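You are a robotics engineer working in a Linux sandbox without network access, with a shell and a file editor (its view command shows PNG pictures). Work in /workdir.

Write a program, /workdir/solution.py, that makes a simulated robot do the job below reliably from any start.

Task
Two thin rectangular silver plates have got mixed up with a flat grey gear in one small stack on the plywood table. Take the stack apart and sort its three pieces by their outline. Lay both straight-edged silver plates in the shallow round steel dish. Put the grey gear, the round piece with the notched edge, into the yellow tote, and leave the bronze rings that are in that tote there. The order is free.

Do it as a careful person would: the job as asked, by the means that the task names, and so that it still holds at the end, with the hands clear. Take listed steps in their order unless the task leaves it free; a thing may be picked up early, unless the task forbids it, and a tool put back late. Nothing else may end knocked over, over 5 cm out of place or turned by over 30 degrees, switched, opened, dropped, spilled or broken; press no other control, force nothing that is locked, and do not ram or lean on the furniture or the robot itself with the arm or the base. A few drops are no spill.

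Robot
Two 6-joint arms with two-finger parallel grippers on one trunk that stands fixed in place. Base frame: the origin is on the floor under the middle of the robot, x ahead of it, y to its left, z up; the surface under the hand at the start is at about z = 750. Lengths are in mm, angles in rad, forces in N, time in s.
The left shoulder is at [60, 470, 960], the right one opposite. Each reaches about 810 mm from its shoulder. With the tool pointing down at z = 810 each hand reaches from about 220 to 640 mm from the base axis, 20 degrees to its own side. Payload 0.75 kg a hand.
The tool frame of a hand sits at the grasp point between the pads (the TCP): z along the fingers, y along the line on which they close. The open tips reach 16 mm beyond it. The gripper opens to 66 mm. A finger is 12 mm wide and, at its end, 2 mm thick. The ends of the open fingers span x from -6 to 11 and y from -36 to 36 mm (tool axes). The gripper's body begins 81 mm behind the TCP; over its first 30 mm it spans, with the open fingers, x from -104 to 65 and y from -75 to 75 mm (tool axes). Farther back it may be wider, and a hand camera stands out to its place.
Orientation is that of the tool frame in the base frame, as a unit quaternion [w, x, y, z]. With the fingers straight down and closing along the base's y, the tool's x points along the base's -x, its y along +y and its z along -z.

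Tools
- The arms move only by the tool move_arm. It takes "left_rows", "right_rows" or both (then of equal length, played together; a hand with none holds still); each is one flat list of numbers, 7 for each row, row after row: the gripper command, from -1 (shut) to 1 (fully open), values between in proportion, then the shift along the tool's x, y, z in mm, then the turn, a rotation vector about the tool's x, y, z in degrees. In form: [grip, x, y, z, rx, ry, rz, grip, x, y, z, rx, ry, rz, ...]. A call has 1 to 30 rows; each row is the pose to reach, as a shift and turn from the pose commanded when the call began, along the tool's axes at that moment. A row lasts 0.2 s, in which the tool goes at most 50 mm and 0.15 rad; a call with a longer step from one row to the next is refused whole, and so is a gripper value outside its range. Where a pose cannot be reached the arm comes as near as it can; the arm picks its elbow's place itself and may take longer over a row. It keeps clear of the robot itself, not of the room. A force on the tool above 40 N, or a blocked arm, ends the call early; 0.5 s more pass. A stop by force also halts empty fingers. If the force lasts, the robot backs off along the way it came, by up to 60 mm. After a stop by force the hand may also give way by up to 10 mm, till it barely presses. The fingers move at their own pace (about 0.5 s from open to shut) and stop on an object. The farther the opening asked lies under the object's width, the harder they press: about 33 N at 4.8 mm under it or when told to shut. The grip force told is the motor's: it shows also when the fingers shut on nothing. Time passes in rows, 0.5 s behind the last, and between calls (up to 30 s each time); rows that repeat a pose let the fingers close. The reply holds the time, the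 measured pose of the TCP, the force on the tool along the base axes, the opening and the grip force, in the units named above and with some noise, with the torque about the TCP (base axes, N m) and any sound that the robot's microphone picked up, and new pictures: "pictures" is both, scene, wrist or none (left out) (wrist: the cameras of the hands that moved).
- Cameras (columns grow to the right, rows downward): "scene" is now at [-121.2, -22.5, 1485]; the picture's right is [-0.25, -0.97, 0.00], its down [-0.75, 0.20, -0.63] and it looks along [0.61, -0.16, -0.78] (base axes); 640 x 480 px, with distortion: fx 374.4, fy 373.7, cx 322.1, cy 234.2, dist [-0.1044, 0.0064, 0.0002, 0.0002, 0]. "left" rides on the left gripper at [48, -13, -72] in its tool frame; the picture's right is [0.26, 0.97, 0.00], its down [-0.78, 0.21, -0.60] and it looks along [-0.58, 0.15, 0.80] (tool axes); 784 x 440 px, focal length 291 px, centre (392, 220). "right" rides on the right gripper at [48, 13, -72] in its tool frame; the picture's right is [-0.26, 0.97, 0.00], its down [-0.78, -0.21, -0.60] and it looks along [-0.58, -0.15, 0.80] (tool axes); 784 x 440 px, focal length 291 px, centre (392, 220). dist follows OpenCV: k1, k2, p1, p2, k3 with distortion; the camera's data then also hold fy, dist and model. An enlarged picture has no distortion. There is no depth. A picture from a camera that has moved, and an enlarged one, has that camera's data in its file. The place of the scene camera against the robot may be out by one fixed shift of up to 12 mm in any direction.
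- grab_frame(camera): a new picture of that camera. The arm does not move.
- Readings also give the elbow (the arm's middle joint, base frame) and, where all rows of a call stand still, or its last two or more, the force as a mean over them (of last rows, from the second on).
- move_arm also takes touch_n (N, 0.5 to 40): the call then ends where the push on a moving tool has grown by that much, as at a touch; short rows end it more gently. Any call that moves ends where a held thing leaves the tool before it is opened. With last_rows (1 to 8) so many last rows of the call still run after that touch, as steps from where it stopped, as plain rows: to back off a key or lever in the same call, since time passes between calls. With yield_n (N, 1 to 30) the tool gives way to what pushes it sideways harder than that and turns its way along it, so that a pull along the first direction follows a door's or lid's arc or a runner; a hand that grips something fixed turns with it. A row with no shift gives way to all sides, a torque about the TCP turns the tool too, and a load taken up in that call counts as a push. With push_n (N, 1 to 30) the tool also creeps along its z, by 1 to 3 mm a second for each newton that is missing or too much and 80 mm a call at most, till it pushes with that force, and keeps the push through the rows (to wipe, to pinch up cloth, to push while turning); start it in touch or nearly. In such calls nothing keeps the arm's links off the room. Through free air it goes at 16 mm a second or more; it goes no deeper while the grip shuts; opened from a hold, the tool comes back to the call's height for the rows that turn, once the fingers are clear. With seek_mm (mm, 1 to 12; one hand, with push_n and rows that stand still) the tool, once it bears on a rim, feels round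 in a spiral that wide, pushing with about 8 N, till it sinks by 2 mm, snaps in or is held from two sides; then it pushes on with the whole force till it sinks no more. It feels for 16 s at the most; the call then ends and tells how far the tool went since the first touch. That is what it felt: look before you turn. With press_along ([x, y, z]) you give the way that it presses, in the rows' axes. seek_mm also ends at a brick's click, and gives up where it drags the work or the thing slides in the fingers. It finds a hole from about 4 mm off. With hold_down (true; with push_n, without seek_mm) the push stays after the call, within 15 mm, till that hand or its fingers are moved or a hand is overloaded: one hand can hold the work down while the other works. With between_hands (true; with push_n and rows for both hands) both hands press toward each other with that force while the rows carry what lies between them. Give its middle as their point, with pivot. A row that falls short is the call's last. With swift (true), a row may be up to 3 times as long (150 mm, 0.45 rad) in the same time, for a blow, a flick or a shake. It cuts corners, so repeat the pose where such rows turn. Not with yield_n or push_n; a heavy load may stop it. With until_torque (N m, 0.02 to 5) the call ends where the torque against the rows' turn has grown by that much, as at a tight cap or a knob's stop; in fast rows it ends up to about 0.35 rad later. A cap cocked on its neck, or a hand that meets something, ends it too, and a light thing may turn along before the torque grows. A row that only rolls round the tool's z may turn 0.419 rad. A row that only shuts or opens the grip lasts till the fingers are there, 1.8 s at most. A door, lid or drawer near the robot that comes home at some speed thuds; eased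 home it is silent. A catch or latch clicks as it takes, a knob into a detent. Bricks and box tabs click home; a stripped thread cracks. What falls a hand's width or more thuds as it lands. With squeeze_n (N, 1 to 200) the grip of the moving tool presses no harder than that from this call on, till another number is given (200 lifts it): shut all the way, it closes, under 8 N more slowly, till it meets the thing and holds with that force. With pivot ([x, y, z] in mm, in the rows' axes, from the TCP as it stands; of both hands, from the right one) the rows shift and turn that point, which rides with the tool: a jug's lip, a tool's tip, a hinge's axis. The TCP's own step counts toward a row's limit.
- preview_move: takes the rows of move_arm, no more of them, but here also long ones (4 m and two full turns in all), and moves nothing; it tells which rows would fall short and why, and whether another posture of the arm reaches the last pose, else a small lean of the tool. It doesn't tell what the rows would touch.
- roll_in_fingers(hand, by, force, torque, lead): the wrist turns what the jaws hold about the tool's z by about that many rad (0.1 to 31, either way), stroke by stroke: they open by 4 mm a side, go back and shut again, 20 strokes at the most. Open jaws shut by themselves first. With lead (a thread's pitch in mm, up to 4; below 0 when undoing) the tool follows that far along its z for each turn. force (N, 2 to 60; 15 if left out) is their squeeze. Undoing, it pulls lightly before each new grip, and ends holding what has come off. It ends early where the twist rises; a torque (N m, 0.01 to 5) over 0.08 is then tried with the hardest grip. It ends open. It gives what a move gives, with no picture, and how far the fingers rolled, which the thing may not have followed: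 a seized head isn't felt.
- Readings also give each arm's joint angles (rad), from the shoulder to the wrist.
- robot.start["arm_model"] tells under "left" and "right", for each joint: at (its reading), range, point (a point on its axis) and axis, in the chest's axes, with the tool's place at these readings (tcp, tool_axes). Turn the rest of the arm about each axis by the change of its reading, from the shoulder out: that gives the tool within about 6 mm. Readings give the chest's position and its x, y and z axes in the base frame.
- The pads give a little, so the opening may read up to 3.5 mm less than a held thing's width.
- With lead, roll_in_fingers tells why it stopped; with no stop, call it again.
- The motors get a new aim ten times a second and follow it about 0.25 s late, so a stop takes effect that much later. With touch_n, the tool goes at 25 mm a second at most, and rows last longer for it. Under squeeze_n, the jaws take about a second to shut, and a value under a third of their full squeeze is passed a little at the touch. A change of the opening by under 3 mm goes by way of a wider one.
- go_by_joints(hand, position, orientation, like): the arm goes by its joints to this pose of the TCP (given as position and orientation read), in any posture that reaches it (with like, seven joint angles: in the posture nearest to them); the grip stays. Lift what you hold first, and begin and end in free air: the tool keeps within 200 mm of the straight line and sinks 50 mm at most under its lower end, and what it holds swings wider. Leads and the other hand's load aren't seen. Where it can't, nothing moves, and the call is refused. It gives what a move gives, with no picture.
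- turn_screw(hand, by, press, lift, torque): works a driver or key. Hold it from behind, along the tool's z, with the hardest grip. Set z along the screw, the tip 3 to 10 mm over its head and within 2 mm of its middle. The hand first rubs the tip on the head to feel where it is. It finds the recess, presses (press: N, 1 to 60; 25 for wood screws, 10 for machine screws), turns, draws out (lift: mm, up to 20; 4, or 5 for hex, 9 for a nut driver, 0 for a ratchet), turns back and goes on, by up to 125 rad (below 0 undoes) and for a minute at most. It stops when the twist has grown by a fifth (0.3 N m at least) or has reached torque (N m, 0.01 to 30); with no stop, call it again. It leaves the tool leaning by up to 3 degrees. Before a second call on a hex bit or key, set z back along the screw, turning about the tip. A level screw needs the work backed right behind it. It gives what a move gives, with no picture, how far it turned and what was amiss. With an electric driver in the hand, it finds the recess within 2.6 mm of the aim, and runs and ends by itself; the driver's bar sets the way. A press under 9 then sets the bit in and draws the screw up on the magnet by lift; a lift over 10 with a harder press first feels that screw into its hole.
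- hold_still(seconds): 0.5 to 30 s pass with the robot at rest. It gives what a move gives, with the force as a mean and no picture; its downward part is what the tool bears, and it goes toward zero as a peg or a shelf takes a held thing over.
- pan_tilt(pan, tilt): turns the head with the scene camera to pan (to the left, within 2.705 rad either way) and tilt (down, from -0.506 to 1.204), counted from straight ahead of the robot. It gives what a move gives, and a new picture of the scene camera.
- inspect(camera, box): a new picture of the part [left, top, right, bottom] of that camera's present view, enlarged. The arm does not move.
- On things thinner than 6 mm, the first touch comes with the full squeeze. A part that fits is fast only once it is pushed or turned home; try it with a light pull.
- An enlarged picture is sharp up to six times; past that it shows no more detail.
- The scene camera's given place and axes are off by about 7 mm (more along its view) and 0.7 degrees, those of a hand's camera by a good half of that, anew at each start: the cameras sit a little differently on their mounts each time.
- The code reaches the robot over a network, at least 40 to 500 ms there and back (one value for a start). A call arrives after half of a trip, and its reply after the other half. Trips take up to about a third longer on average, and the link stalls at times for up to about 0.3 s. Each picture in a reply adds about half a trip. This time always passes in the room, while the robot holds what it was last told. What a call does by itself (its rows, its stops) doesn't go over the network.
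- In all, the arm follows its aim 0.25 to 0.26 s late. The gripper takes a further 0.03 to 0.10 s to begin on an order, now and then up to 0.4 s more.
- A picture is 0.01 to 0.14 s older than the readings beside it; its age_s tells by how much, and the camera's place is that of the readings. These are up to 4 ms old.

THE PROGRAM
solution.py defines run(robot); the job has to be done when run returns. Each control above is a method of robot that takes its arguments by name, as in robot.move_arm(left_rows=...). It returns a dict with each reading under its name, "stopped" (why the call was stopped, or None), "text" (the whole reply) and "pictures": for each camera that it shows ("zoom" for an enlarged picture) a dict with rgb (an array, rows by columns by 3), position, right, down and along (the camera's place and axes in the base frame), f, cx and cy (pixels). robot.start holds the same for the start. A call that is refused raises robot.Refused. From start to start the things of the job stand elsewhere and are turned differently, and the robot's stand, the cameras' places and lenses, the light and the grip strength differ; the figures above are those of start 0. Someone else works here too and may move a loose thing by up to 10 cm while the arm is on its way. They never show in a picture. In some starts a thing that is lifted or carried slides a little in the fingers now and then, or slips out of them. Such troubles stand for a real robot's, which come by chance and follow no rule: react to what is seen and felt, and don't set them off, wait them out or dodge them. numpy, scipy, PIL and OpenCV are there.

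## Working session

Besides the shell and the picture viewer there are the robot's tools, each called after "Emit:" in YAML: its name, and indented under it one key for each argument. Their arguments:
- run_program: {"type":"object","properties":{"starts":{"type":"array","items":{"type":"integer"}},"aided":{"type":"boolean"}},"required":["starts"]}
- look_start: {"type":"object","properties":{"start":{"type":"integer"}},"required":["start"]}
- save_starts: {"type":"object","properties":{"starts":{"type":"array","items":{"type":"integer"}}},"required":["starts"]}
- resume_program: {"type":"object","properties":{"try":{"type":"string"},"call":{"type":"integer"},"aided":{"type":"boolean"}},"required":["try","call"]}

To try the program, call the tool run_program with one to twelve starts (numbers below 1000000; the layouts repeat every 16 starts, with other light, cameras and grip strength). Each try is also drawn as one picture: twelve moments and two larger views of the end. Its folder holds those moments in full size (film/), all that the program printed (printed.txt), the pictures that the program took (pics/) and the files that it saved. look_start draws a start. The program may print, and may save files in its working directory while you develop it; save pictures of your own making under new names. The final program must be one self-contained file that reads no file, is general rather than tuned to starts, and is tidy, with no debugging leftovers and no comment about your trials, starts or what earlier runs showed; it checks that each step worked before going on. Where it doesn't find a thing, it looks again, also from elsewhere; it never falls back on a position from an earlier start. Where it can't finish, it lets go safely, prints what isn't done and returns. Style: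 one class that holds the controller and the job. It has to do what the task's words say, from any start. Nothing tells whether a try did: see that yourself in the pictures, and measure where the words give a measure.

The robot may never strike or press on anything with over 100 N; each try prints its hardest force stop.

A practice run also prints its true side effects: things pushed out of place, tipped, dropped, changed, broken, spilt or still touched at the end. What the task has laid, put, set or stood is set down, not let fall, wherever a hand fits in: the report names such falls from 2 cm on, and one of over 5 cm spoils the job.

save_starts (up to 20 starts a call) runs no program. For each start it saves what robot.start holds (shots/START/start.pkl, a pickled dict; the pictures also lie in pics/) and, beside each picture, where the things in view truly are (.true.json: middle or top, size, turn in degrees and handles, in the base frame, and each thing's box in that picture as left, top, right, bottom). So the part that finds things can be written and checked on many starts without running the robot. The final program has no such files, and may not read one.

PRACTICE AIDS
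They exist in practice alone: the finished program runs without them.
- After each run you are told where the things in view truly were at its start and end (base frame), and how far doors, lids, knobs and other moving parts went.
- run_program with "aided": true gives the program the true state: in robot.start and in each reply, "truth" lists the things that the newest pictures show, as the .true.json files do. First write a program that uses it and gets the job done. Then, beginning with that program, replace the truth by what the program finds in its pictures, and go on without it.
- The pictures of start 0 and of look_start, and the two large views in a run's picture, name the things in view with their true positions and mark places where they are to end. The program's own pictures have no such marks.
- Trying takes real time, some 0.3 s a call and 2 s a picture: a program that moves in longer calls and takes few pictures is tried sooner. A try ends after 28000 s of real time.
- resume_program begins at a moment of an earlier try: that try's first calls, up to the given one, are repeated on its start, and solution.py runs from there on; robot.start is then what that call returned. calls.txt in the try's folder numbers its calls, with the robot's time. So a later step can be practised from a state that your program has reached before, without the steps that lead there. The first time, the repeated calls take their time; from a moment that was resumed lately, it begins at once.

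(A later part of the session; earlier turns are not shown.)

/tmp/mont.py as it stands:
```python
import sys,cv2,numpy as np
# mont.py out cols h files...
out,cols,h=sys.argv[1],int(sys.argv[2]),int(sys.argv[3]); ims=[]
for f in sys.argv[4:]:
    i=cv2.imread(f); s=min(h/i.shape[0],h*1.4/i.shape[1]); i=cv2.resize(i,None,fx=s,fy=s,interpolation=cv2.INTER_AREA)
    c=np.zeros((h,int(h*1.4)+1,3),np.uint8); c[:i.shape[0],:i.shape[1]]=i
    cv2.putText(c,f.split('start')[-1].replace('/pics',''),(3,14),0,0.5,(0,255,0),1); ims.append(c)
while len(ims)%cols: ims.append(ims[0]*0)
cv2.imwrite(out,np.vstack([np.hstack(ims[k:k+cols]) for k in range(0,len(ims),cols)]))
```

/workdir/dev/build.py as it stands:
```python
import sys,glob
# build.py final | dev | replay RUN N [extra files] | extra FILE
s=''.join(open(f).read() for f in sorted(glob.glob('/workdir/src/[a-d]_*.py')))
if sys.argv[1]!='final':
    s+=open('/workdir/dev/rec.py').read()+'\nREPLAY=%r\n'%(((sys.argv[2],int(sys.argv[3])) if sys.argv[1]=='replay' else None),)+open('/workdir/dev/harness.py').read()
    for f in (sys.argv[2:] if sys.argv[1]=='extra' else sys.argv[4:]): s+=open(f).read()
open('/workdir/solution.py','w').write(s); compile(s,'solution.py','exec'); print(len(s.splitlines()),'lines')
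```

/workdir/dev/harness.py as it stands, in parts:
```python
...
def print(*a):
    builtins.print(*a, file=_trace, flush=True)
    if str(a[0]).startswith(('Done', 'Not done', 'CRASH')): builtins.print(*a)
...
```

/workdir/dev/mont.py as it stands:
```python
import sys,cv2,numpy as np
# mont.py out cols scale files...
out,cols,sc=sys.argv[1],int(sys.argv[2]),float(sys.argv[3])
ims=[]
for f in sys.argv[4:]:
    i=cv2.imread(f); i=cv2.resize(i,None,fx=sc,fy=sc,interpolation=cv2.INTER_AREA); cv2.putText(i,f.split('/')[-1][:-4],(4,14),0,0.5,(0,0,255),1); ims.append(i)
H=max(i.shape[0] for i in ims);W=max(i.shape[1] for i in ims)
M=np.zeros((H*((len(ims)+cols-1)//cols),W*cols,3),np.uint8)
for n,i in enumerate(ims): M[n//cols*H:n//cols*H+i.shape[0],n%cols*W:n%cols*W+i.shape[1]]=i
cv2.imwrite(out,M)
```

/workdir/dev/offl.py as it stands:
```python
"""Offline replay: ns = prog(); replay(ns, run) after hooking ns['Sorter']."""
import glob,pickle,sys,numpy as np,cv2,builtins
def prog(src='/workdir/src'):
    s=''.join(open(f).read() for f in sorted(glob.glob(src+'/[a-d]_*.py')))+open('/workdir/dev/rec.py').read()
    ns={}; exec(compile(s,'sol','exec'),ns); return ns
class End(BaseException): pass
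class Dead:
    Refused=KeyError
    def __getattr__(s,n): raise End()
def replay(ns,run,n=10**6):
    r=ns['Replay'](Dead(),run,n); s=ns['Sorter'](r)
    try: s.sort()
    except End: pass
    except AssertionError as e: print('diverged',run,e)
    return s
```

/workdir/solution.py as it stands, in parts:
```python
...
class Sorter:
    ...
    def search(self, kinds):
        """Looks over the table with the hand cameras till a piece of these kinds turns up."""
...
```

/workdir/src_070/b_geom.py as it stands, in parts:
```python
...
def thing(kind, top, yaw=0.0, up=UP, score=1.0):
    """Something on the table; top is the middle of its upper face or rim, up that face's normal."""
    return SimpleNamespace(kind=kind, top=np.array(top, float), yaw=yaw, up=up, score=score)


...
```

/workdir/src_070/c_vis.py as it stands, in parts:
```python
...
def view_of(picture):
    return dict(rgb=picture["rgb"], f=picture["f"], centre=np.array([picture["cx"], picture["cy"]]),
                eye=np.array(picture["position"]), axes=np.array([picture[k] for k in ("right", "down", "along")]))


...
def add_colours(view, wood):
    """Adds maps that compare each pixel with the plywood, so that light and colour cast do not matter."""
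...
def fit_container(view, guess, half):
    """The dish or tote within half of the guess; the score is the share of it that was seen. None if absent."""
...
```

View /workdir/m0.png

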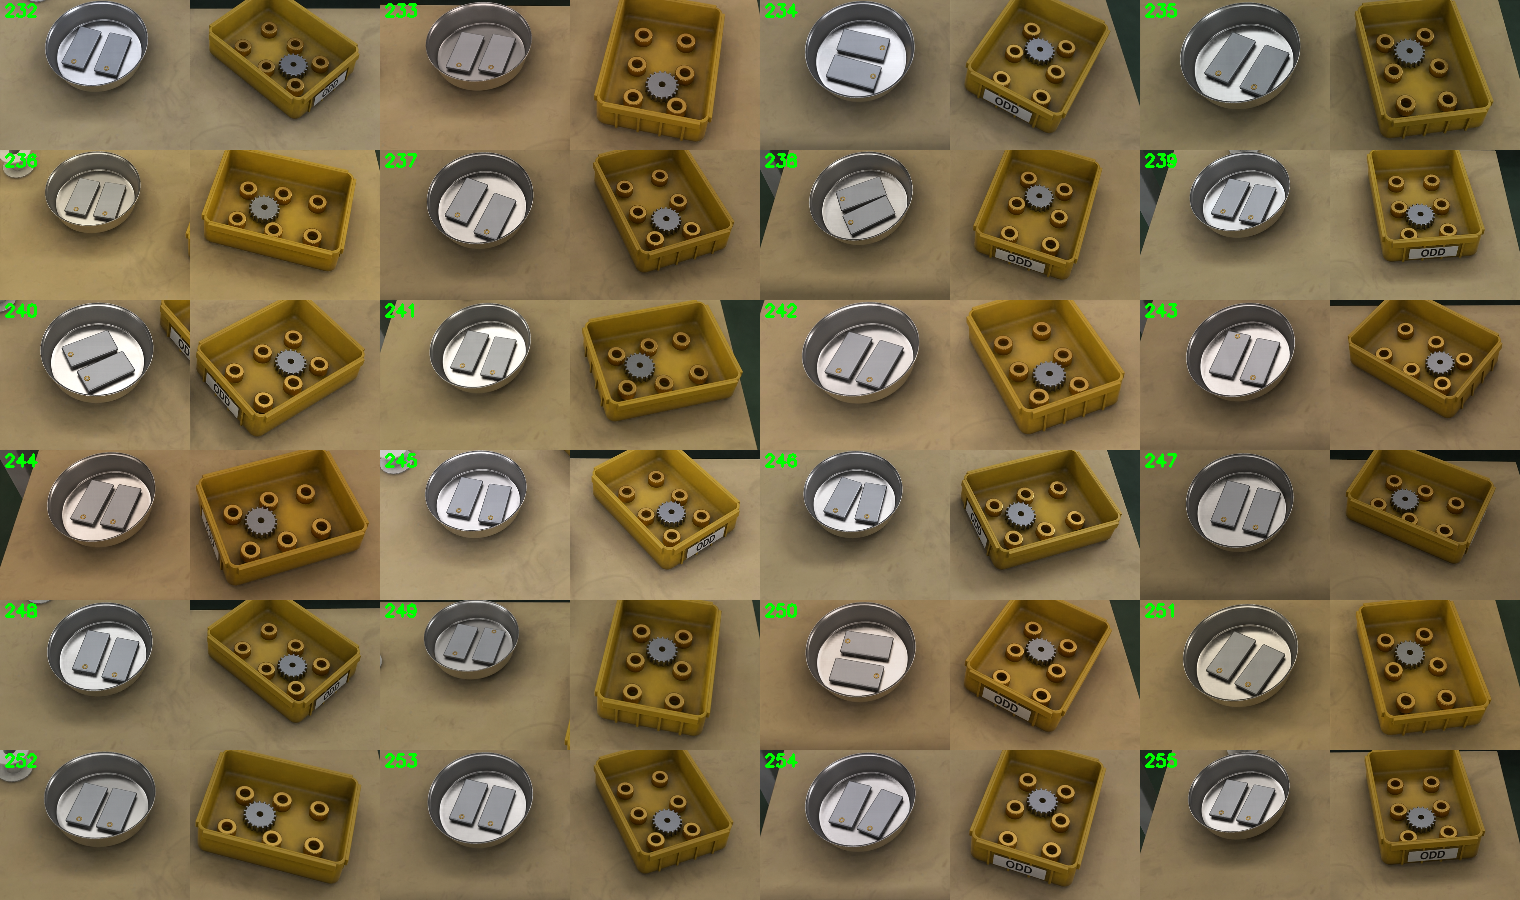

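View /workdir/m1.png

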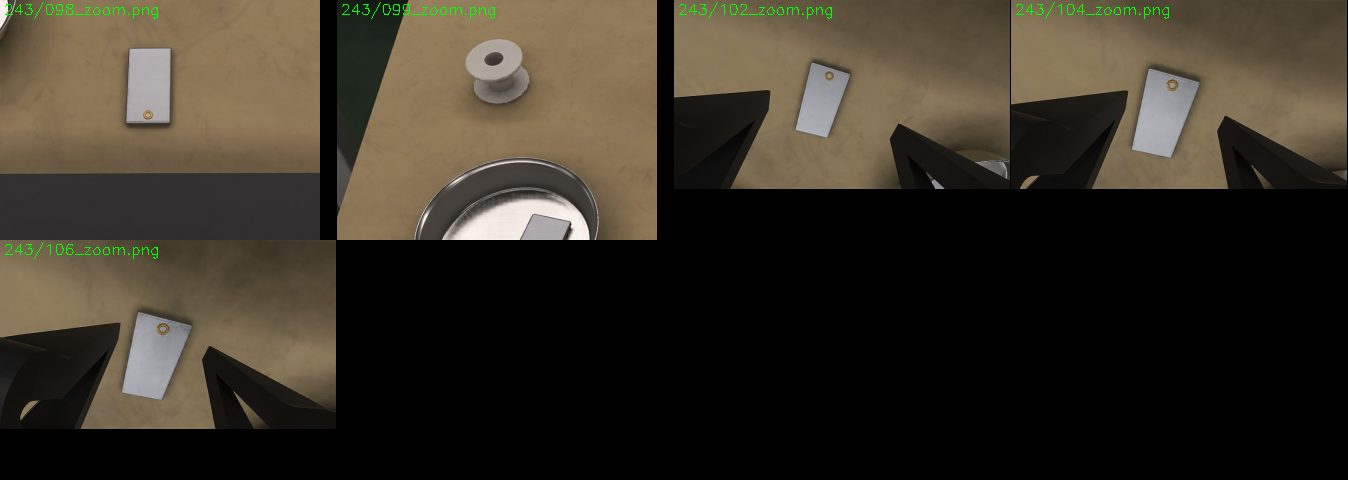

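```bash
cd /workdir && cmp solution.py solution_final_v5.py && python3 - <<'E'
import ast,re
s=open('/workdir/solution.py').read(); t=ast.parse(s)
names=[n.name for n in ast.walk(t) if isinstance(n,ast.FunctionDef)]+[x.id for n in t.body if isinstance(n,ast.Assign) for x in n.targets if isinstance(x,ast.Name)]+[a.asname or a.name for n in t.body if isinstance(n,(ast.Import,ast.ImportFrom)) for a in n.names]
print('unused:',[n for n in names if len(re.findall(r'\b'+n+r'\b',s))<2])
print('classes:',[n.name for n in ast.walk(t) if isinstance(n,ast.ClassDef)], 'longest line',max(map(len,s.splitlines())))
print([l.strip() for l in s.splitlines() if re.search(r'(?i)\b(debug|todo|truth|pickle|imwrite|aided|runs? \d|start \d)\b|open\(',l)])
print([l for l in s.splitlines() if l.strip().startswith('#')])
E
```

```text
unused: ['__init__']
classes: ['Sorter'] longest line 120
[]
['# Each kind is a rounded rectangle: half sides of its core, radius round that, height.', '# Containers: thickness of the wall at the rim, its inward slope, height of the floor.', '# ---- geometry', '# ---- the arms', '# ---- pictures', '# ---- finding the pieces', '# ---- finding the containers', '# ---- the controller and the job', '    # ---- readings', '    # ---- motion', '    # ---- cameras', '    # ---- what lies where', '    # ---- picking', '    # ---- placing', '    # ---- the job']
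```

Emit:
run_program:
  starts: [256,257,258,259,260,261,262,263,264,265,266,267]

```text
start 256: the program ran to its end; ended at 1474 s after 821 calls; force stops 0; side effects: none; picture: runs/072_start256/film.png
truly, at the start (base frame, mm): lot plate middle [290.0, -50.0, 769.0], turned 0.0 degrees; steel parts dish middle [430.0, 30.0, 771.0], turned 0.0 degrees; spur gear middle [290.0, -50.0, 761.0], turned 0.0 degrees; odd parts tote middle [498.0, -182.0, 775.0], turned -147.0 degrees; lot plate middle [290.0, -50.0, 752.0], turned 0.0 degrees; coil bobbin middle [550.0, 180.0, 768.0], turned 0.0 degrees; bronze bush middle [490.0, -117.0, 760.0], turned -127.0 degrees; bronze bush middle [438.0, -156.0, 760.0], turned -160.0 degrees; bronze bush middle [468.0, -201.0, 760.0], turned -152.0 degrees; bronze bush middle [503.0, -245.0, 760.0], turned -162.0 degrees; bronze bush middle [527.0, -163.0, 760.0], turned -170.0 degrees; bronze bush middle [555.0, -213.0, 760.0], turned -123.0 degrees
truly, at the end (base frame, mm): lot plate middle [296.0, 36.0, 752.0], turned 117.0 degrees; steel parts dish middle [431.0, 30.0, 771.0], turned -1.0 degrees; spur gear middle [514.0, -198.0, 760.0], turned 29.0 degrees; odd parts tote middle [498.0, -182.0, 775.0], turned -147.0 degrees; lot plate middle [452.0, 24.0, 766.0], turned -107.0 degrees; bronze bush middle [503.0, -245.0, 760.0], turned -162.0 degrees; bronze bush middle [468.0, -201.0, 760.0], turned -152.0 degrees; bronze bush middle [438.0, -155.0, 760.0], turned -160.0 degrees
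Trying again: the plate slipped out of the fingers
The plate fell into the dish; it is taken up to be laid down properly.
Trying again: the plate slipped out of the fingers
Trying again: the gear slipped out of the fingers
Trying again: the plate slipped out of the fingers
Trying again: the plate slipped out of the fingers
Trying again: the plate slipped out of the fingers
Not done: 1 plate not seen laid in the dish

start 257: the program ran to its end; ended at 196 s after 121 calls; force stops 0; side effects: none; picture: runs/072_start257/film.png
truly, at the start (base frame, mm): lot plate middle [290.0, 50.0, 769.0], turned 0.0 degrees; steel parts dish middle [407.0, 230.0, 771.0], turned 22.0 degrees; spur gear middle [290.0, 50.0, 761.0], turned 0.0 degrees; odd parts tote middle [430.0, -169.0, 775.0], turned 13.0 degrees; lot plate middle [290.0, 50.0, 752.0], turned 0.0 degrees; bronze bush middle [388.0, -120.0, 760.0], turned 36.0 degrees; coil bobbin middle [550.0, 280.0, 768.0], turned 0.0 degrees; bronze bush middle [396.0, -177.0, 760.0], turned -10.0 degrees; bronze bush middle [448.0, -109.0, 760.0], turned -2.0 degrees; bronze bush middle [465.0, -161.0, 760.0], turned 7.0 degrees; bronze bush middle [414.0, -232.0, 760.0], turned 33.0 degrees; bronze bush middle [476.0, -215.0, 760.0], turned 0.0 degrees
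truly, at the end (base frame, mm): lot plate middle [402.0, 204.0, 766.0], turned -10.0 degrees; steel parts dish middle [407.0, 230.0, 771.0], turned 22.0 degrees; spur gear middle [428.0, -147.0, 760.0], turned 12.0 degrees; odd parts tote middle [430.0, -169.0, 775.0], turned 13.0 degrees; lot plate middle [413.0, 249.0, 766.0], turned -12.0 degrees; bronze bush middle [414.0, -232.0, 760.0], turned 33.0 degrees; bronze bush middle [396.0, -177.0, 760.0], turned -10.0 degrees; bronze bush middle [476.0, -215.0, 760.0], turned 0.0 degrees; coil bobbin middle [550.0, 280.0, 768.0], turned 0.0 degrees; bronze bush middle [388.0, -120.0, 760.0], turned 36.0 degrees
Trying again: the plate is not where it was
Done: all three pieces are sorted.

start 258: the program ran to its end; ended at 305 s after 152 calls; force stops 0; side effects: none; picture: runs/072_start258/film.png
truly, at the start (base frame, mm): lot plate middle [340.0, 50.0, 769.0], turned 0.0 degrees; steel parts dish middle [448.0, 232.0, 771.0], turned 58.0 degrees; spur gear middle [340.0, 50.0, 761.0], turned 0.0 degrees; odd parts tote middle [576.0, -73.0, 775.0], turned 114.0 degrees; lot plate middle [340.0, 50.0, 752.0], turned 0.0 degrees; bronze bush middle [513.0, -67.0, 760.0], turned 99.0 degrees; bronze bush middle [536.0, -124.0, 760.0], turned 137.0 degrees; bronze bush middle [562.0, -41.0, 760.0], turned 108.0 degrees; bronze bush middle [590.0, -105.0, 760.0], turned 91.0 degrees; bronze bush middle [612.0, -19.0, 760.0], turned 101.0 degrees; bronze bush middle [641.0, -76.0, 760.0], turned 134.0 degrees; coil bobbin middle [600.0, 280.0, 768.0], turned 0.0 degrees
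truly, at the end (base frame, mm): lot plate middle [443.0, 209.0, 766.0], turned -13.0 degrees; steel parts dish middle [448.0, 230.0, 771.0], turned 59.0 degrees; spur gear middle [553.0, -85.0, 760.0], turned 1.0 degrees; odd parts tote middle [576.0, -73.0, 775.0], turned 114.0 degrees; lot plate middle [455.0, 248.0, 766.0], turned -17.0 degrees
Trying again: the gear slipped out of the fingers
Trying again: the gear slipped out of the fingers
Done: all three pieces are sorted.

start 259: the program ran to its end; ended at 188 s after 111 calls; force stops 0; side effects: none; picture: runs/072_start259/film.png
truly, at the start (base frame, mm): lot plate middle [290.0, 50.0, 769.0], turned 0.0 degrees; steel parts dish middle [353.0, 234.0, 771.0], turned -40.0 degrees; spur gear middle [290.0, 50.0, 761.0], turned 0.0 degrees; odd parts tote middle [560.0, -20.0, 775.0], turned 144.0 degrees; lot plate middle [290.0, 50.0, 752.0], turned 0.0 degrees; coil bobbin middle [550.0, 280.0, 768.0], turned 0.0 degrees; bronze bush middle [503.0, -47.0, 760.0], turned 129.0 degrees; bronze bush middle [563.0, 45.0, 760.0], turned 131.0 degrees; bronze bush middle [531.0, 1.0, 760.0], turned 139.0 degrees; bronze bush middle [551.0, -84.0, 760.0], turned 168.0 degrees; bronze bush middle [618.0, 10.0, 760.0], turned 164.0 degrees; bronze bush middle [588.0, -40.0, 760.0], turned 121.0 degrees; brake motor middle [835.0, 348.0, 849.0], turned -179.0 degrees
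truly, at the end (base frame, mm): lot plate middle [349.0, 209.0, 766.0], turned -10.0 degrees; steel parts dish middle [353.0, 234.0, 771.0], turned -39.0 degrees; spur gear middle [544.0, -40.0, 760.0], turned 55.0 degrees; odd parts tote middle [558.0, -18.0, 775.0], turned 144.0 degrees; lot plate middle [358.0, 255.0, 766.0], turned -12.0 degrees; coil bobbin middle [550.0, 280.0, 768.0], turned 0.0 degrees
Done: all three pieces are sorted.

start 260: the program ran to its end; ended at 194 s after 112 calls; force stops 0; side effects: none; picture: runs/072_start260/film.png
truly, at the start (base frame, mm): lot plate middle [290.0, 50.0, 769.0], turned 0.0 degrees; steel parts dish middle [382.0, 265.0, 771.0], turned -169.0 degrees; spur gear middle [290.0, 50.0, 761.0], turned 0.0 degrees; odd parts tote middle [370.0, -117.0, 775.0], turned -163.0 degrees; lot plate middle [290.0, 50.0, 752.0], turned 0.0 degrees; coil bobbin middle [550.0, 280.0, 768.0], turned 0.0 degrees; bronze bush middle [320.0, -75.0, 760.0], turned -176.0 degrees; bronze bush middle [336.0, -127.0, 760.0], turned -168.0 degrees; bronze bush middle [380.0, -53.0, 760.0], turned -143.0 degrees; bronze bush middle [403.0, -107.0, 760.0], turned 175.0 degrees; bronze bush middle [357.0, -178.0, 760.0], turned -178.0 degrees; bronze bush middle [416.0, -162.0, 760.0], turned -139.0 degrees
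truly, at the end (base frame, mm): lot plate middle [380.0, 239.0, 766.0], turned -13.0 degrees; steel parts dish middle [382.0, 265.0, 771.0], turned -168.0 degrees; spur gear middle [378.0, -141.0, 760.0], turned 16.0 degrees; odd parts tote middle [370.0, -117.0, 775.0], turned -163.0 degrees; lot plate middle [387.0, 285.0, 766.0], turned -16.0 degrees; bronze bush middle [358.0, -178.0, 760.0], turned -178.0 degrees; bronze bush middle [336.0, -127.0, 760.0], turned -168.0 degrees; bronze bush middle [417.0, -162.0, 760.0], turned -139.0 degrees; coil bobbin middle [550.0, 280.0, 768.0], turned 0.0 degrees
Done: all three pieces are sorted.

start 261: the program ran to its end; ended at 189 s after 111 calls; force stops 0; side effects: none; picture: runs/072_start261/film.png
truly, at the start (base frame, mm): lot plate middle [290.0, 50.0, 769.0], turned 0.0 degrees; steel parts dish middle [460.0, 137.0, 771.0], turned -105.0 degrees; spur gear middle [290.0, 50.0, 761.0], turned 0.0 degrees; odd parts tote middle [566.0, -89.0, 775.0], turned -54.0 degrees; lot plate middle [290.0, 50.0, 752.0], turned 0.0 degrees; bronze bush middle [502.0, -100.0, 760.0], turned -34.0 degrees; bronze bush middle [542.0, -150.0, 760.0], turned -67.0 degrees; bronze bush middle [545.0, -61.0, 760.0], turned -77.0 degrees; bronze bush middle [587.0, -118.0, 760.0], turned -60.0 degrees; bronze bush middle [594.0, -31.0, 760.0], turned -30.0 degrees; bronze bush middle [628.0, -81.0, 760.0], turned -69.0 degrees; coil bobbin middle [550.0, 280.0, 768.0], turned 0.0 degrees
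truly, at the end (base frame, mm): lot plate middle [452.0, 114.0, 766.0], turned -14.0 degrees; steel parts dish middle [460.0, 137.0, 771.0], turned -104.0 degrees; spur gear middle [545.0, -104.0, 760.0], turned 36.0 degrees; odd parts tote middle [566.0, -89.0, 775.0], turned -54.0 degrees; lot plate middle [466.0, 157.0, 766.0], turned -16.0 degrees; coil bobbin middle [550.0, 280.0, 768.0], turned 0.0 degrees
Done: all three pieces are sorted.

start 262: the program ran to its end; ended at 290 s after 178 calls; force stops 0; side effects: none; picture: runs/072_start262/film.png
truly, at the start (base frame, mm): lot plate middle [340.0, -50.0, 769.0], turned 0.0 degrees; steel parts dish middle [440.0, 95.0, 771.0], turned 123.0 degrees; spur gear middle [340.0, -50.0, 761.0], turned 0.0 degrees; odd parts tote middle [442.0, -244.0, 775.0], turned -163.0 degrees; lot plate middle [340.0, -50.0, 752.0], turned 0.0 degrees; bronze bush middle [392.0, -202.0, 760.0], turned -176.0 degrees; bronze bush middle [408.0, -254.0, 760.0], turned -169.0 degrees; bronze bush middle [453.0, -180.0, 760.0], turned -143.0 degrees; bronze bush middle [475.0, -234.0, 760.0], turned 174.0 degrees; bronze bush middle [429.0, -305.0, 760.0], turned -178.0 degrees; bronze bush middle [488.0, -290.0, 760.0], turned -139.0 degrees; coil bobbin middle [600.0, 180.0, 768.0], turned 0.0 degrees
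truly, at the end (base frame, mm): lot plate middle [460.0, 77.0, 766.0], turned 49.0 degrees; steel parts dish middle [440.0, 93.0, 771.0], turned 123.0 degrees; spur gear middle [450.0, -267.0, 760.0], turned 22.0 degrees; odd parts tote middle [442.0, -245.0, 775.0], turned -163.0 degrees; lot plate middle [426.0, 112.0, 766.0], turned 40.0 degrees; bronze bush middle [429.0, -306.0, 760.0], turned -178.0 degrees; bronze bush middle [408.0, -254.0, 760.0], turned -169.0 degrees; bronze bush middle [392.0, -202.0, 760.0], turned -176.0 degrees; bronze bush middle [488.0, -290.0, 760.0], turned -139.0 degrees; bronze bush middle [475.0, -234.0, 760.0], turned 174.0 degrees; bronze bush middle [453.0, -180.0, 760.0], turned -143.0 degrees
Trying again: the plate slipped out of the fingers
Trying again: the gear slipped out of the fingers
Trying again: the gear slipped out of the fingers
Trying again: the plate is not where it was
Done: all three pieces are sorted.

start 263: the program ran to its end; ended at 216 s after 125 calls; force stops 0; side effects: none; picture: runs/072_start263/film.png
truly, at the start (base frame, mm): lot plate middle [290.0, -50.0, 769.0], turned 0.0 degrees; steel parts dish middle [347.0, 113.0, 771.0], turned -150.0 degrees; spur gear middle [290.0, -50.0, 761.0], turned 0.0 degrees; odd parts tote middle [570.0, -205.0, 775.0], turned -29.0 degrees; lot plate middle [290.0, -50.0, 752.0], turned 0.0 degrees; coil bobbin middle [550.0, 180.0, 768.0], turned 0.0 degrees; bronze bush middle [517.0, -242.0, 760.0], turned -9.0 degrees; bronze bush middle [540.0, -188.0, 760.0], turned -52.0 degrees; bronze bush middle [574.0, -270.0, 760.0], turned -42.0 degrees; bronze bush middle [571.0, -140.0, 760.0], turned -5.0 degrees; bronze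 bush middle [601.0, -222.0, 760.0], turned -34.0 degrees; bronze bush middle [623.0, -171.0, 760.0], turned -44.0 degrees
truly, at the end (base frame, mm): lot plate middle [342.0, 86.0, 766.0], turned -11.0 degrees; steel parts dish middle [347.0, 113.0, 771.0], turned -150.0 degrees; spur gear middle [586.0, -182.0, 760.0], turned -13.0 degrees; odd parts tote middle [570.0, -205.0, 775.0], turned -29.0 degrees; lot plate middle [355.0, 131.0, 766.0], turned -15.0 degrees; bronze bush middle [516.0, -242.0, 760.0], turned -9.0 degrees
Trying again: the plate is not where it was
Done: all three pieces are sorted.

start 264: the program ran to its end; ended at 188 s after 109 calls; force stops 0; side effects: none; picture: runs/072_start264/film.png
truly, at the start (base frame, mm): lot plate middle [290.0, 50.0, 769.0], turned 0.0 degrees; steel parts dish middle [415.0, 164.0, 771.0], turned 85.0 degrees; spur gear middle [290.0, 50.0, 761.0], turned 0.0 degrees; odd parts tote middle [565.0, -97.0, 775.0], turned -46.0 degrees; lot plate middle [290.0, 50.0, 752.0], turned 0.0 degrees; coil bobbin middle [550.0, 280.0, 768.0], turned 0.0 degrees; bronze bush middle [503.0, -116.0, 760.0], turned -26.0 degrees; bronze bush middle [541.0, -72.0, 760.0], turned -69.0 degrees; bronze bush middle [549.0, -160.0, 760.0], turned -60.0 degrees; bronze bush middle [585.0, -35.0, 760.0], turned -23.0 degrees; bronze bush middle [589.0, -123.0, 760.0], turned -52.0 degrees
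truly, at the end (base frame, mm): lot plate middle [418.0, 185.0, 766.0], turned -13.0 degrees; steel parts dish middle [415.0, 164.0, 771.0], turned 86.0 degrees; spur gear middle [548.0, -116.0, 760.0], turned 45.0 degrees; odd parts tote middle [565.0, -97.0, 775.0], turned -46.0 degrees; lot plate middle [409.0, 139.0, 766.0], turned -11.0 degrees; coil bobbin middle [550.0, 280.0, 768.0], turned 0.0 degrees
Done: all three pieces are sorted.

start 265: the program ran to its end; ended at 277 s after 129 calls; force stops 0; side effects: none; picture: runs/072_start265/film.png
truly, at the start (base frame, mm): lot plate middle [290.0, 100.0, 769.0], turned 0.0 degrees; steel parts dish middle [574.0, 156.0, 771.0], turned -133.0 degrees; spur gear middle [290.0, 100.0, 761.0], turned 0.0 degrees; odd parts tote middle [446.0, -87.0, 775.0], turned 78.0 degrees; lot plate middle [290.0, 100.0, 752.0], turned 0.0 degrees; bronze bush middle [384.0, -105.0, 760.0], turned 102.0 degrees; bronze bush middle [399.0, -46.0, 760.0], turned 63.0 degrees; bronze bush middle [439.0, -121.0, 760.0], turned 55.0 degrees; bronze bush middle [454.0, -52.0, 760.0], turned 72.0 degrees; bronze bush middle [497.0, -128.0, 760.0], turned 98.0 degrees; bronze bush middle [507.0, -64.0, 760.0], turned 65.0 degrees; coil bobbin middle [550.0, 330.0, 768.0], turned 0.0 degrees
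truly, at the end (base frame, mm): lot plate middle [577.0, 182.0, 766.0], turned -13.0 degrees; steel parts dish middle [575.0, 157.0, 771.0], turned -132.0 degrees; spur gear middle [419.0, -83.0, 760.0], turned 146.0 degrees; odd parts tote middle [446.0, -87.0, 775.0], turned 78.0 degrees; lot plate middle [573.0, 136.0, 766.0], turned -12.0 degrees; coil bobbin middle [550.0, 330.0, 768.0], turned 0.0 degrees
Trying again: the plate is not where it was
Done: all three pieces are sorted.

start 266: the program ran to its end; ended at 224 s after 129 calls; force stops 0; side effects: none; picture: runs/072_start266/film.png
truly, at the start (base frame, mm): lot plate middle [340.0, -50.0, 769.0], turned 0.0 degrees; steel parts dish middle [351.0, 86.0, 771.0], turned 163.0 degrees; spur gear middle [340.0, -50.0, 761.0], turned 0.0 degrees; odd parts tote middle [482.0, -248.0, 775.0], turned -124.0 degrees; lot plate middle [340.0, -50.0, 752.0], turned 0.0 degrees; bronze bush middle [417.0, -247.0, 760.0], turned -137.0 degrees; bronze bush middle [450.0, -192.0, 760.0], turned -104.0 degrees; bronze bush middle [462.0, -277.0, 760.0], turned -129.0 degrees; bronze bush middle [501.0, -219.0, 760.0], turned -147.0 degrees; bronze bush middle [511.0, -304.0, 760.0], turned -139.0 degrees; bronze bush middle [547.0, -254.0, 760.0], turned -100.0 degrees; coil bobbin middle [600.0, 180.0, 768.0], turned 0.0 degrees
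truly, at the end (base frame, mm): lot plate middle [368.0, 74.0, 766.0], turned 46.0 degrees; steel parts dish middle [351.0, 86.0, 771.0], turned 163.0 degrees; spur gear middle [502.0, -261.0, 760.0], turned -59.0 degrees; odd parts tote middle [482.0, -248.0, 775.0], turned -124.0 degrees; lot plate middle [337.0, 104.0, 766.0], turned 47.0 degrees; bronze bush middle [417.0, -247.0, 760.0], turned -137.0 degrees; bronze bush middle [462.0, -277.0, 760.0], turned -129.0 degrees; bronze bush middle [511.0, -304.0, 760.0], turned -139.0 degrees; bronze bush middle [450.0, -192.0, 760.0], turned -104.0 degrees; bronze bush middle [501.0, -219.0, 760.0], turned -147.0 degrees
Trying again: the gear slipped out of the fingers
Done: all three pieces are sorted.

start 267: the program ran to its end; ended at 326 s after 185 calls; force stops 0; side effects: none; picture: runs/072_start267/film.png
truly, at the start (base frame, mm): lot plate middle [290.0, 0.0, 769.0], turned 0.0 degrees; steel parts dish middle [393.0, 171.0, 771.0], turned 58.0 degrees; spur gear middle [290.0, 0.0, 761.0], turned 0.0 degrees; odd parts tote middle [402.0, -192.0, 775.0], turned 98.0 degrees; lot plate middle [290.0, 0.0, 752.0], turned 0.0 degrees; bronze bush middle [344.0, -169.0, 760.0], turned 83.0 degrees; bronze bush middle [349.0, -230.0, 760.0], turned 121.0 degrees; bronze bush middle [398.0, -157.0, 760.0], turned 92.0 degrees; bronze bush middle [407.0, -226.0, 760.0], turned 75.0 degrees; bronze bush middle [452.0, -150.0, 760.0], turned 84.0 degrees; bronze bush middle [463.0, -213.0, 760.0], turned 118.0 degrees; coil bobbin middle [550.0, 230.0, 768.0], turned 0.0 degrees
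truly, at the end (base frame, mm): lot plate middle [378.0, 144.0, 766.0], turned -24.0 degrees; steel parts dish middle [393.0, 170.0, 771.0], turned 55.0 degrees; spur gear middle [380.0, -197.0, 760.0], turned 30.0 degrees; odd parts tote middle [402.0, -192.0, 775.0], turned 98.0 degrees; lot plate middle [403.0, 187.0, 766.0], turned -26.0 degrees; bronze bush middle [349.0, -230.0, 760.0], turned 121.0 degrees; bronze bush middle [407.0, -227.0, 760.0], turned 75.0 degrees; bronze bush middle [344.0, -169.0, 760.0], turned 83.0 degrees; bronze bush middle [463.0, -214.0, 760.0], turned 118.0 degrees; bronze bush middle [398.0, -157.0, 760.0], turned 92.0 degrees
Trying again: the plate slipped out of the fingers
Trying again: the gear slipped out of the fingers
Trying again: the gear is not where it was
Trying again: the gear slipped out of the fingers
Done: all three pieces are sorted.
```

View /workdir/runs/072_start256/film.png

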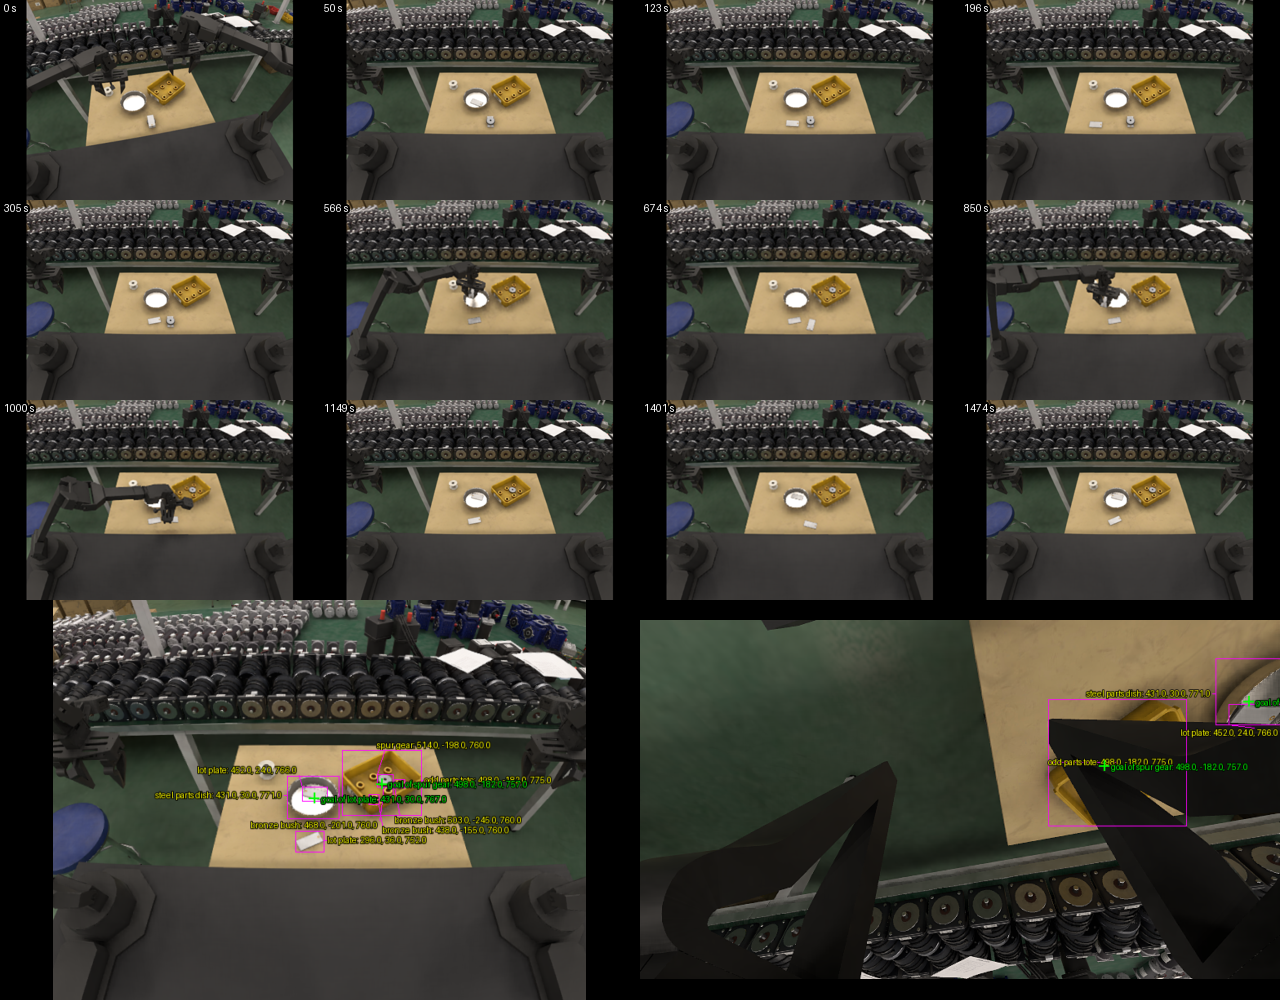

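```bash
cd /workdir && grep -c pan_tilt runs/072_start256/calls.txt; grep "pan_tilt\|go_by" runs/072_start256/calls.txt | tr '\n' ';'; echo; ls runs/072_start256/pics | grep png | tr '\n' ' ' | sed 's/.png//g; s/_zoom/z/g; s/_scene/S/g; s/_left/L/g; s/_right/R/g'
```

```text
24
1 0.8 s go_by_joints;3 5.4 s go_by_joints;5 9.7 s pan_tilt;25 41.3 s go_by_joints;28 49.7 s pan_tilt;70 123.3 s pan_tilt;110 196.1 s pan_tilt;128 223.1 s go_by_joints;131 231.5 s pan_tilt;171 305.2 s pan_tilt;188 332.2 s go_by_joints;191 339.8 s pan_tilt;224 398.2 s pan_tilt;264 466.1 s pan_tilt;301 535.5 s pan_tilt;339 604.3 s pan_tilt;377 674.6 s pan_tilt;416 743.9 s pan_tilt;434 769.7 s go_by_joints;437 776.3 s pan_tilt;454 801.2 s go_by_joints;457 807.4 s pan_tilt;494 876.9 s pan_tilt;534 948.4 s pan_tilt;572 1020.0 s pan_tilt;611 1090.9 s pan_tilt;646 1148.7 s pan_tilt;664 1174.0 s go_by_joints;667 1182.1 s pan_tilt;706 1255.6 s pan_tilt;745 1328.9 s pan_tilt;783 1402.0 s pan_tilt;
000L 000R 000S 006S 007z 008z 009z 010z 011z 014z 015z 017z 020z 025z 034S 035z 036z 037z 038z 039z 043z 044z 045L 048z 050z 057z 060z 061L 066z 067L 071z 072L 087S 088z 089z 090z 091z 092z 093z 096z 098z 100z 106z 110z 111L 115z 116L 120z 121L 134S 135z 136z 137z 138z 139z 140z 142z 145z 147z 157S 158z 159z 160z 161z 162z 163z 165z 168z 170z 175z 179z 180L 183z 184L 188z 189L 201S 202z 203z 204z 205z 206z 207z 209z 211z 213z 222S 223z 224z 225z 226z 227z 228z 230z 232z 234z 239z 242z 243R 246R 255z 257S 258z 259z 260z 261z 262z 263z 265z 267z 269z 275z 278z 279L 282z 283L 286z 287L 299S 300z 301z 302z 303z 304z 305z 307z 309z 311z 315z 319z 320L 323z 324L 327z 328L 338S 339z 340z 341z 342z 343z 344z 346z 348z 350z 354z 358z 359L 362z 363L 366z 367L 378S 379z 380z 381z 382z 383z 384z 386z 388z 390z 394z 397z 398L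 402z 403L 406z 407L 418S 419z 420z 421z 422z 423z 424z 426z 428z 430z 434z 437z 438L 442z 443L 446z 447L 458S 459z 460z 461z 462z 463z 464z 466z 468z 470z 479S 480z 481z 482z 483z 484z 485z 487z 489z 491z 499S 500z 501z 502z 503z 504z 505z 507z 509z 511z 515z 518z 519L 522z 523L 527z 528L 537S 538z 539z 540z 541z 542z 543z 545z 547z 549z 553z 556z 557L 560z 561L 564z 565L 578S 579z 580z 581z 582z 583z 584z 586z 588z 590z 594z 597z 598L 601z 602L 605z 606L 617S 618z 619z 620z 621z 622z 623z 625z 627z 629z 634z 637z 638L 641z 642L 645z 646L 657S 658z 659z 660z 661z 662z 663z 665z 667z 669z 674z 677z 678R 680R 690z 692S 693z 694z 695z 696z 697z 699z 700L 702z 704z 713S 714z 715z 716z 717z 718z 720z 721L 723z 725z 729z 732z 733L 736z 737L 740z 741L 753S 754z 755z 756z 757z 758z 760z 762z 764z 769z 772z 773L 776z 777L 780z 781L 793S 794z 795z 796z 797z 798z 800z 801L 803z 805z 809z 812z 813L 816z 817L 820z 821L 832S 833z 834z 835z 836z 837z 839z 841z 843z 848z 851z 852L 855z 856L 859z 860L 
```

```bash
cd /workdir && P=runs/072_start256/pics; python3 /tmp/mont.py m0.png 3 280 $P/000_left.png $P/014_zoom.png $P/015_zoom.png $P/045_left.png $P/061_left.png $P/067_left.png $P/072_left.png $P/320_left.png $P/678_right.png; cat $P/061_left.json
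```

```text
{"position": [432.5, 111.2, 894.3], "right": [0.9802, -0.1954, -0.0329], "down": [-0.1289, -0.7551, 0.6429], "along": [-0.1504, -0.6259, -0.7653], "f": 290.8, "cx": 392.0, "cy": 220.0, "age_s": 0.046}
```

View /workdir/m0.png

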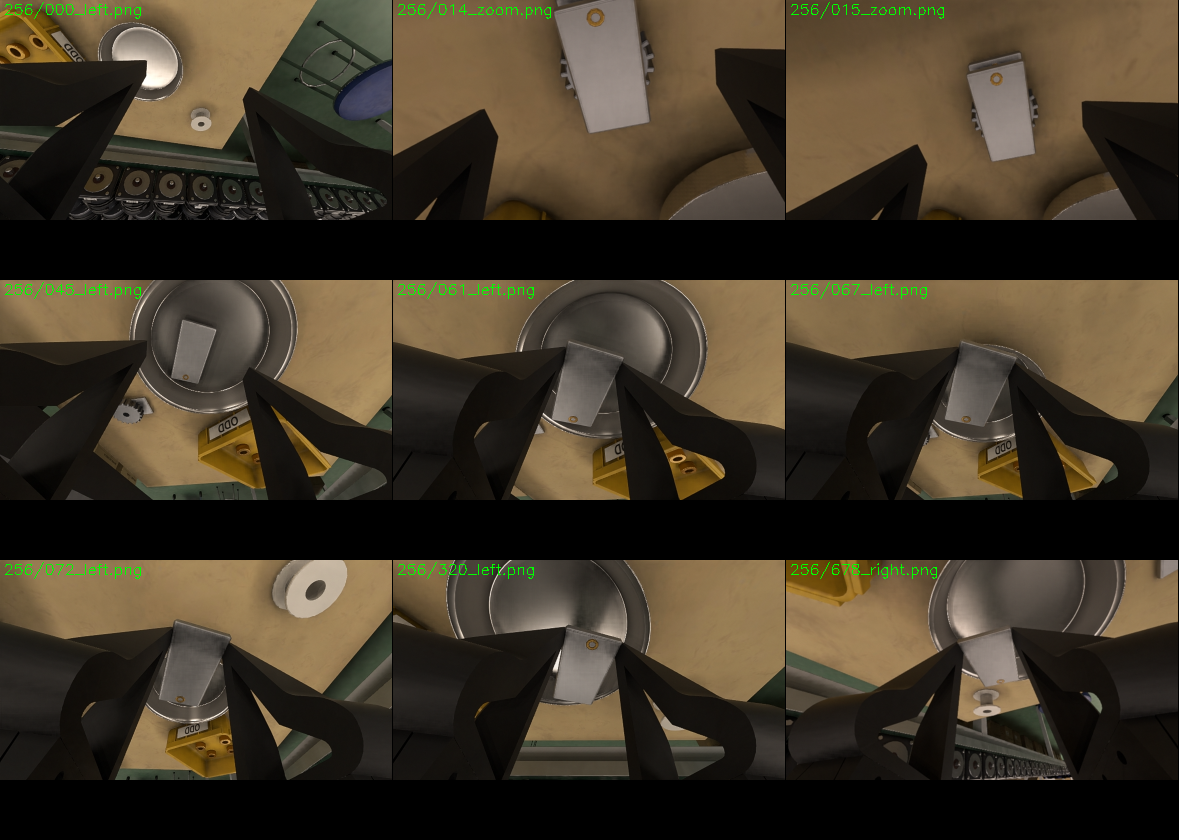

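```bash
cd /workdir && cat > /tmp/dish.py <<'E'
import sys; sys.path.insert(0,'/workdir/dev')
from offl import *
import json,os
ns=prog(); globals().update({k:v for k,v in ns.items() if not k.startswith('__')})
np.set_printoptions(precision=2,suppress=True)
P='/workdir/runs/072_start256/pics/'
def load(n):
    p=json.load(open(P+n+'.json')); p['rgb']=cv2.imread(P+n+'.png')[...,::-1].copy(); return view_of(p)
wood=None; rows=[]
for n in '014_zoom 015_zoom 017_zoom 020_zoom 025_zoom 044_zoom 045_left 048_zoom 050_zoom 057_zoom 060_zoom 061_left 320_left 359_left'.split():
    v=load(n); wood=add_colours(v,wood)['wood']; print(n,'wood',wood,'hidden %.2f'%v['hidden'].mean())
    if 'left' in n:
        f=fit_container(v,thing('dish',[430,30,792]),130); print('  ',f and (f.top,f.score))
        a=v['rgb'][...,::-1].copy(); b=a.copy(); b[v['hidden']]=(0,0,255)
        c=cv2.applyColorMap(np.uint8(np.clip((v['blue']-0.7)/0.8,0,1)*255),cv2.COLORMAP_JET); d=cv2.applyColorMap(np.uint8(np.clip(v['light']/1.2,0,1)*255),cv2.COLORMAP_JET)
        rows.append(cv2.resize(np.hstack([b,c,d]),None,fx=0.62,fy=0.62))
cv2.imwrite('/workdir/m0.png',np.vstack(rows))
E
python3 /tmp/dish.py
```

```text
014_zoom wood 0.5950357913970947 hidden 0.18
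015_zoom wood 0.5959141254425049 hidden 0.18
017_zoom wood 0.5960740447044373 hidden 0.23
020_zoom wood 0.5987942218780518 hidden 0.26
025_zoom wood 0.5988059043884277 hidden 0.32
044_zoom wood 0.6068342924118042 hidden 0.23
045_left wood 0.6108750104904175 hidden 0.36
   (array([426.78,  31.92, 799.96]), np.float64(0.5920995225581012))
048_zoom wood 0.6044464707374573 hidden 0.28
050_zoom wood 0.60545814037323 hidden 0.31
057_zoom wood 0.6039367914199829 hidden 0.36
060_zoom wood 0.6075945496559143 hidden 0.37
061_left wood 0.6105520129203796 hidden 0.40
   (array([427.46,  33.31, 800.43]), np.float64(0.48829457382946645))
320_left wood 0.6072933077812195 hidden 0.42
   (array([418.92,  29.16, 797.28]), np.float64(0.4074278291544374))
359_left wood 0.6105619668960571 hidden 0.42
   (array([419.09,  28.3 , 798.56]), np.float64(0.41556533108041394))
```

View /workdir/m0.png

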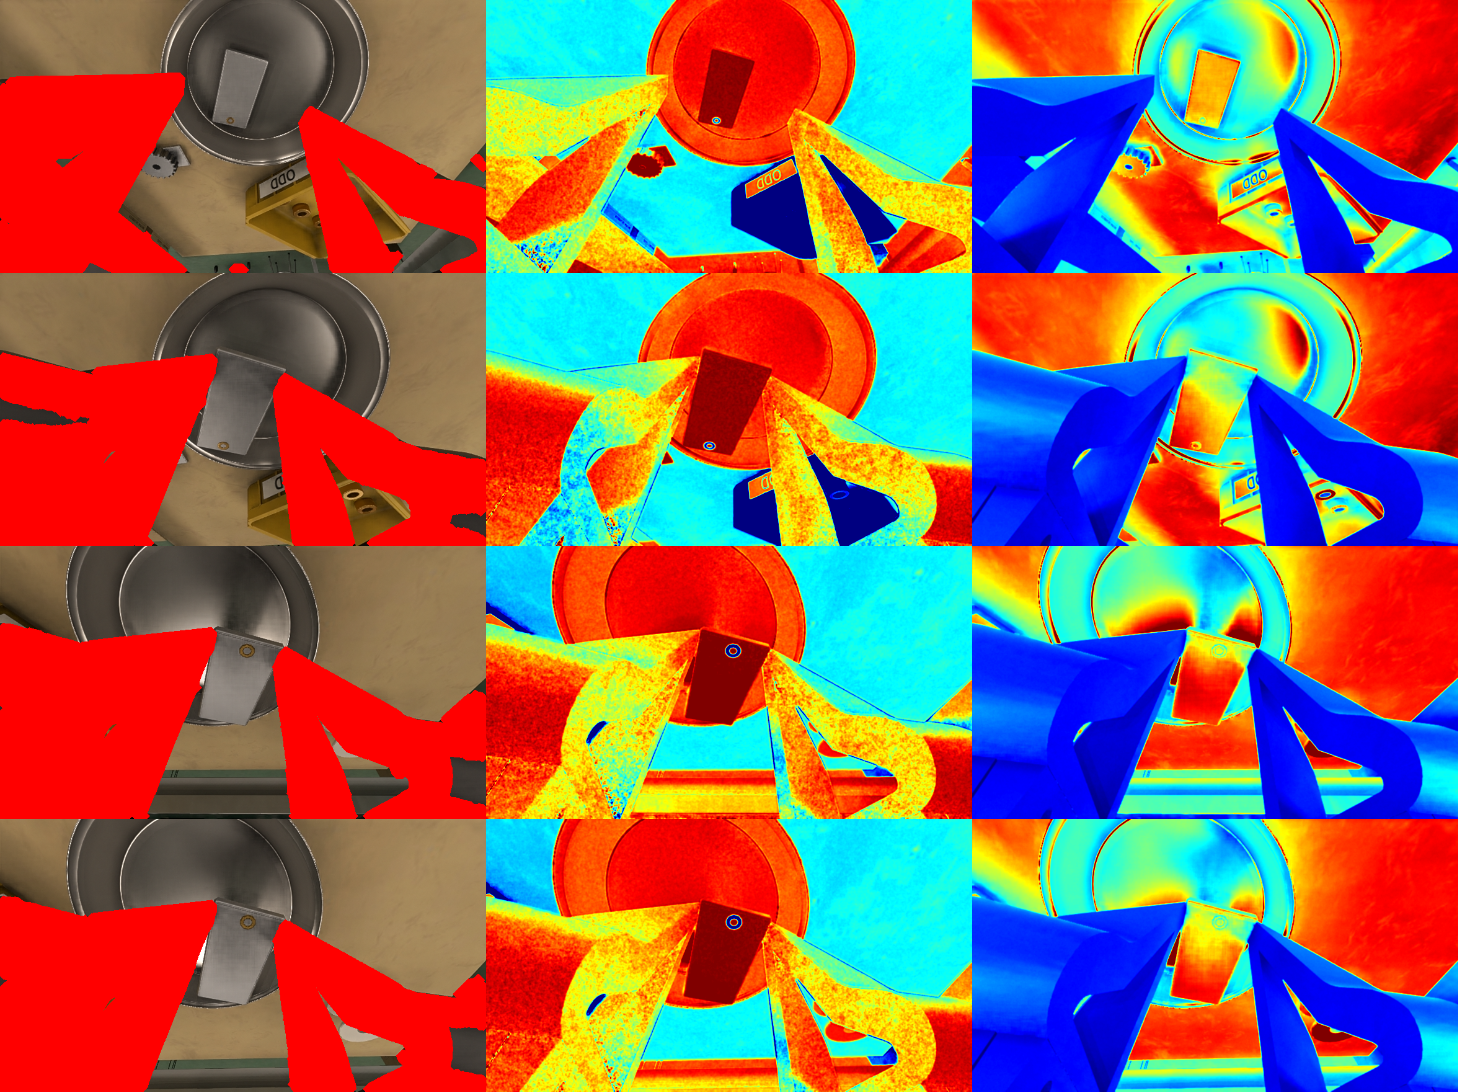

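```bash
cd /workdir && printf '\n\nROUNDS = 2\n' > dev/short.py && python3 dev/build.py extra dev/short.py
```

```text
1568 lines
```

Emit:
run_program:
  starts: [256]
  aided: true

```text
start 256: the program ran to its end; ended at 117 s after 67 calls; force stops 0; side effects: none; picture: runs/073_start256/film.png
truly, at the start (base frame, mm): lot plate middle [290.0, -50.0, 769.0], turned 0.0 degrees; steel parts dish middle [430.0, 30.0, 771.0], turned 0.0 degrees; spur gear middle [290.0, -50.0, 761.0], turned 0.0 degrees; odd parts tote middle [498.0, -182.0, 775.0], turned -147.0 degrees; lot plate middle [290.0, -50.0, 752.0], turned 0.0 degrees; coil bobbin middle [550.0, 180.0, 768.0], turned 0.0 degrees; bronze bush middle [490.0, -117.0, 760.0], turned -127.0 degrees; bronze bush middle [438.0, -156.0, 760.0], turned -160.0 degrees; bronze bush middle [468.0, -201.0, 760.0], turned -152.0 degrees; bronze bush middle [503.0, -245.0, 760.0], turned -162.0 degrees; bronze bush middle [527.0, -163.0, 760.0], turned -170.0 degrees; bronze bush middle [555.0, -213.0, 760.0], turned -123.0 degrees
truly, at the end (base frame, mm): lot plate middle [416.0, 47.0, 766.0], turned 62.0 degrees; steel parts dish middle [430.0, 30.0, 771.0], turned 0.0 degrees; spur gear middle [514.0, -200.0, 760.0], turned 23.0 degrees; odd parts tote middle [498.0, -182.0, 775.0], turned -147.0 degrees; lot plate middle [290.0, -50.0, 752.0], turned 0.0 degrees; bronze bush middle [503.0, -245.0, 760.0], turned -162.0 degrees; bronze bush middle [468.0, -201.0, 760.0], turned -152.0 degrees; bronze bush middle [438.0, -156.0, 760.0], turned -160.0 degrees
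Not done: 1 plate not seen laid in the dish
```

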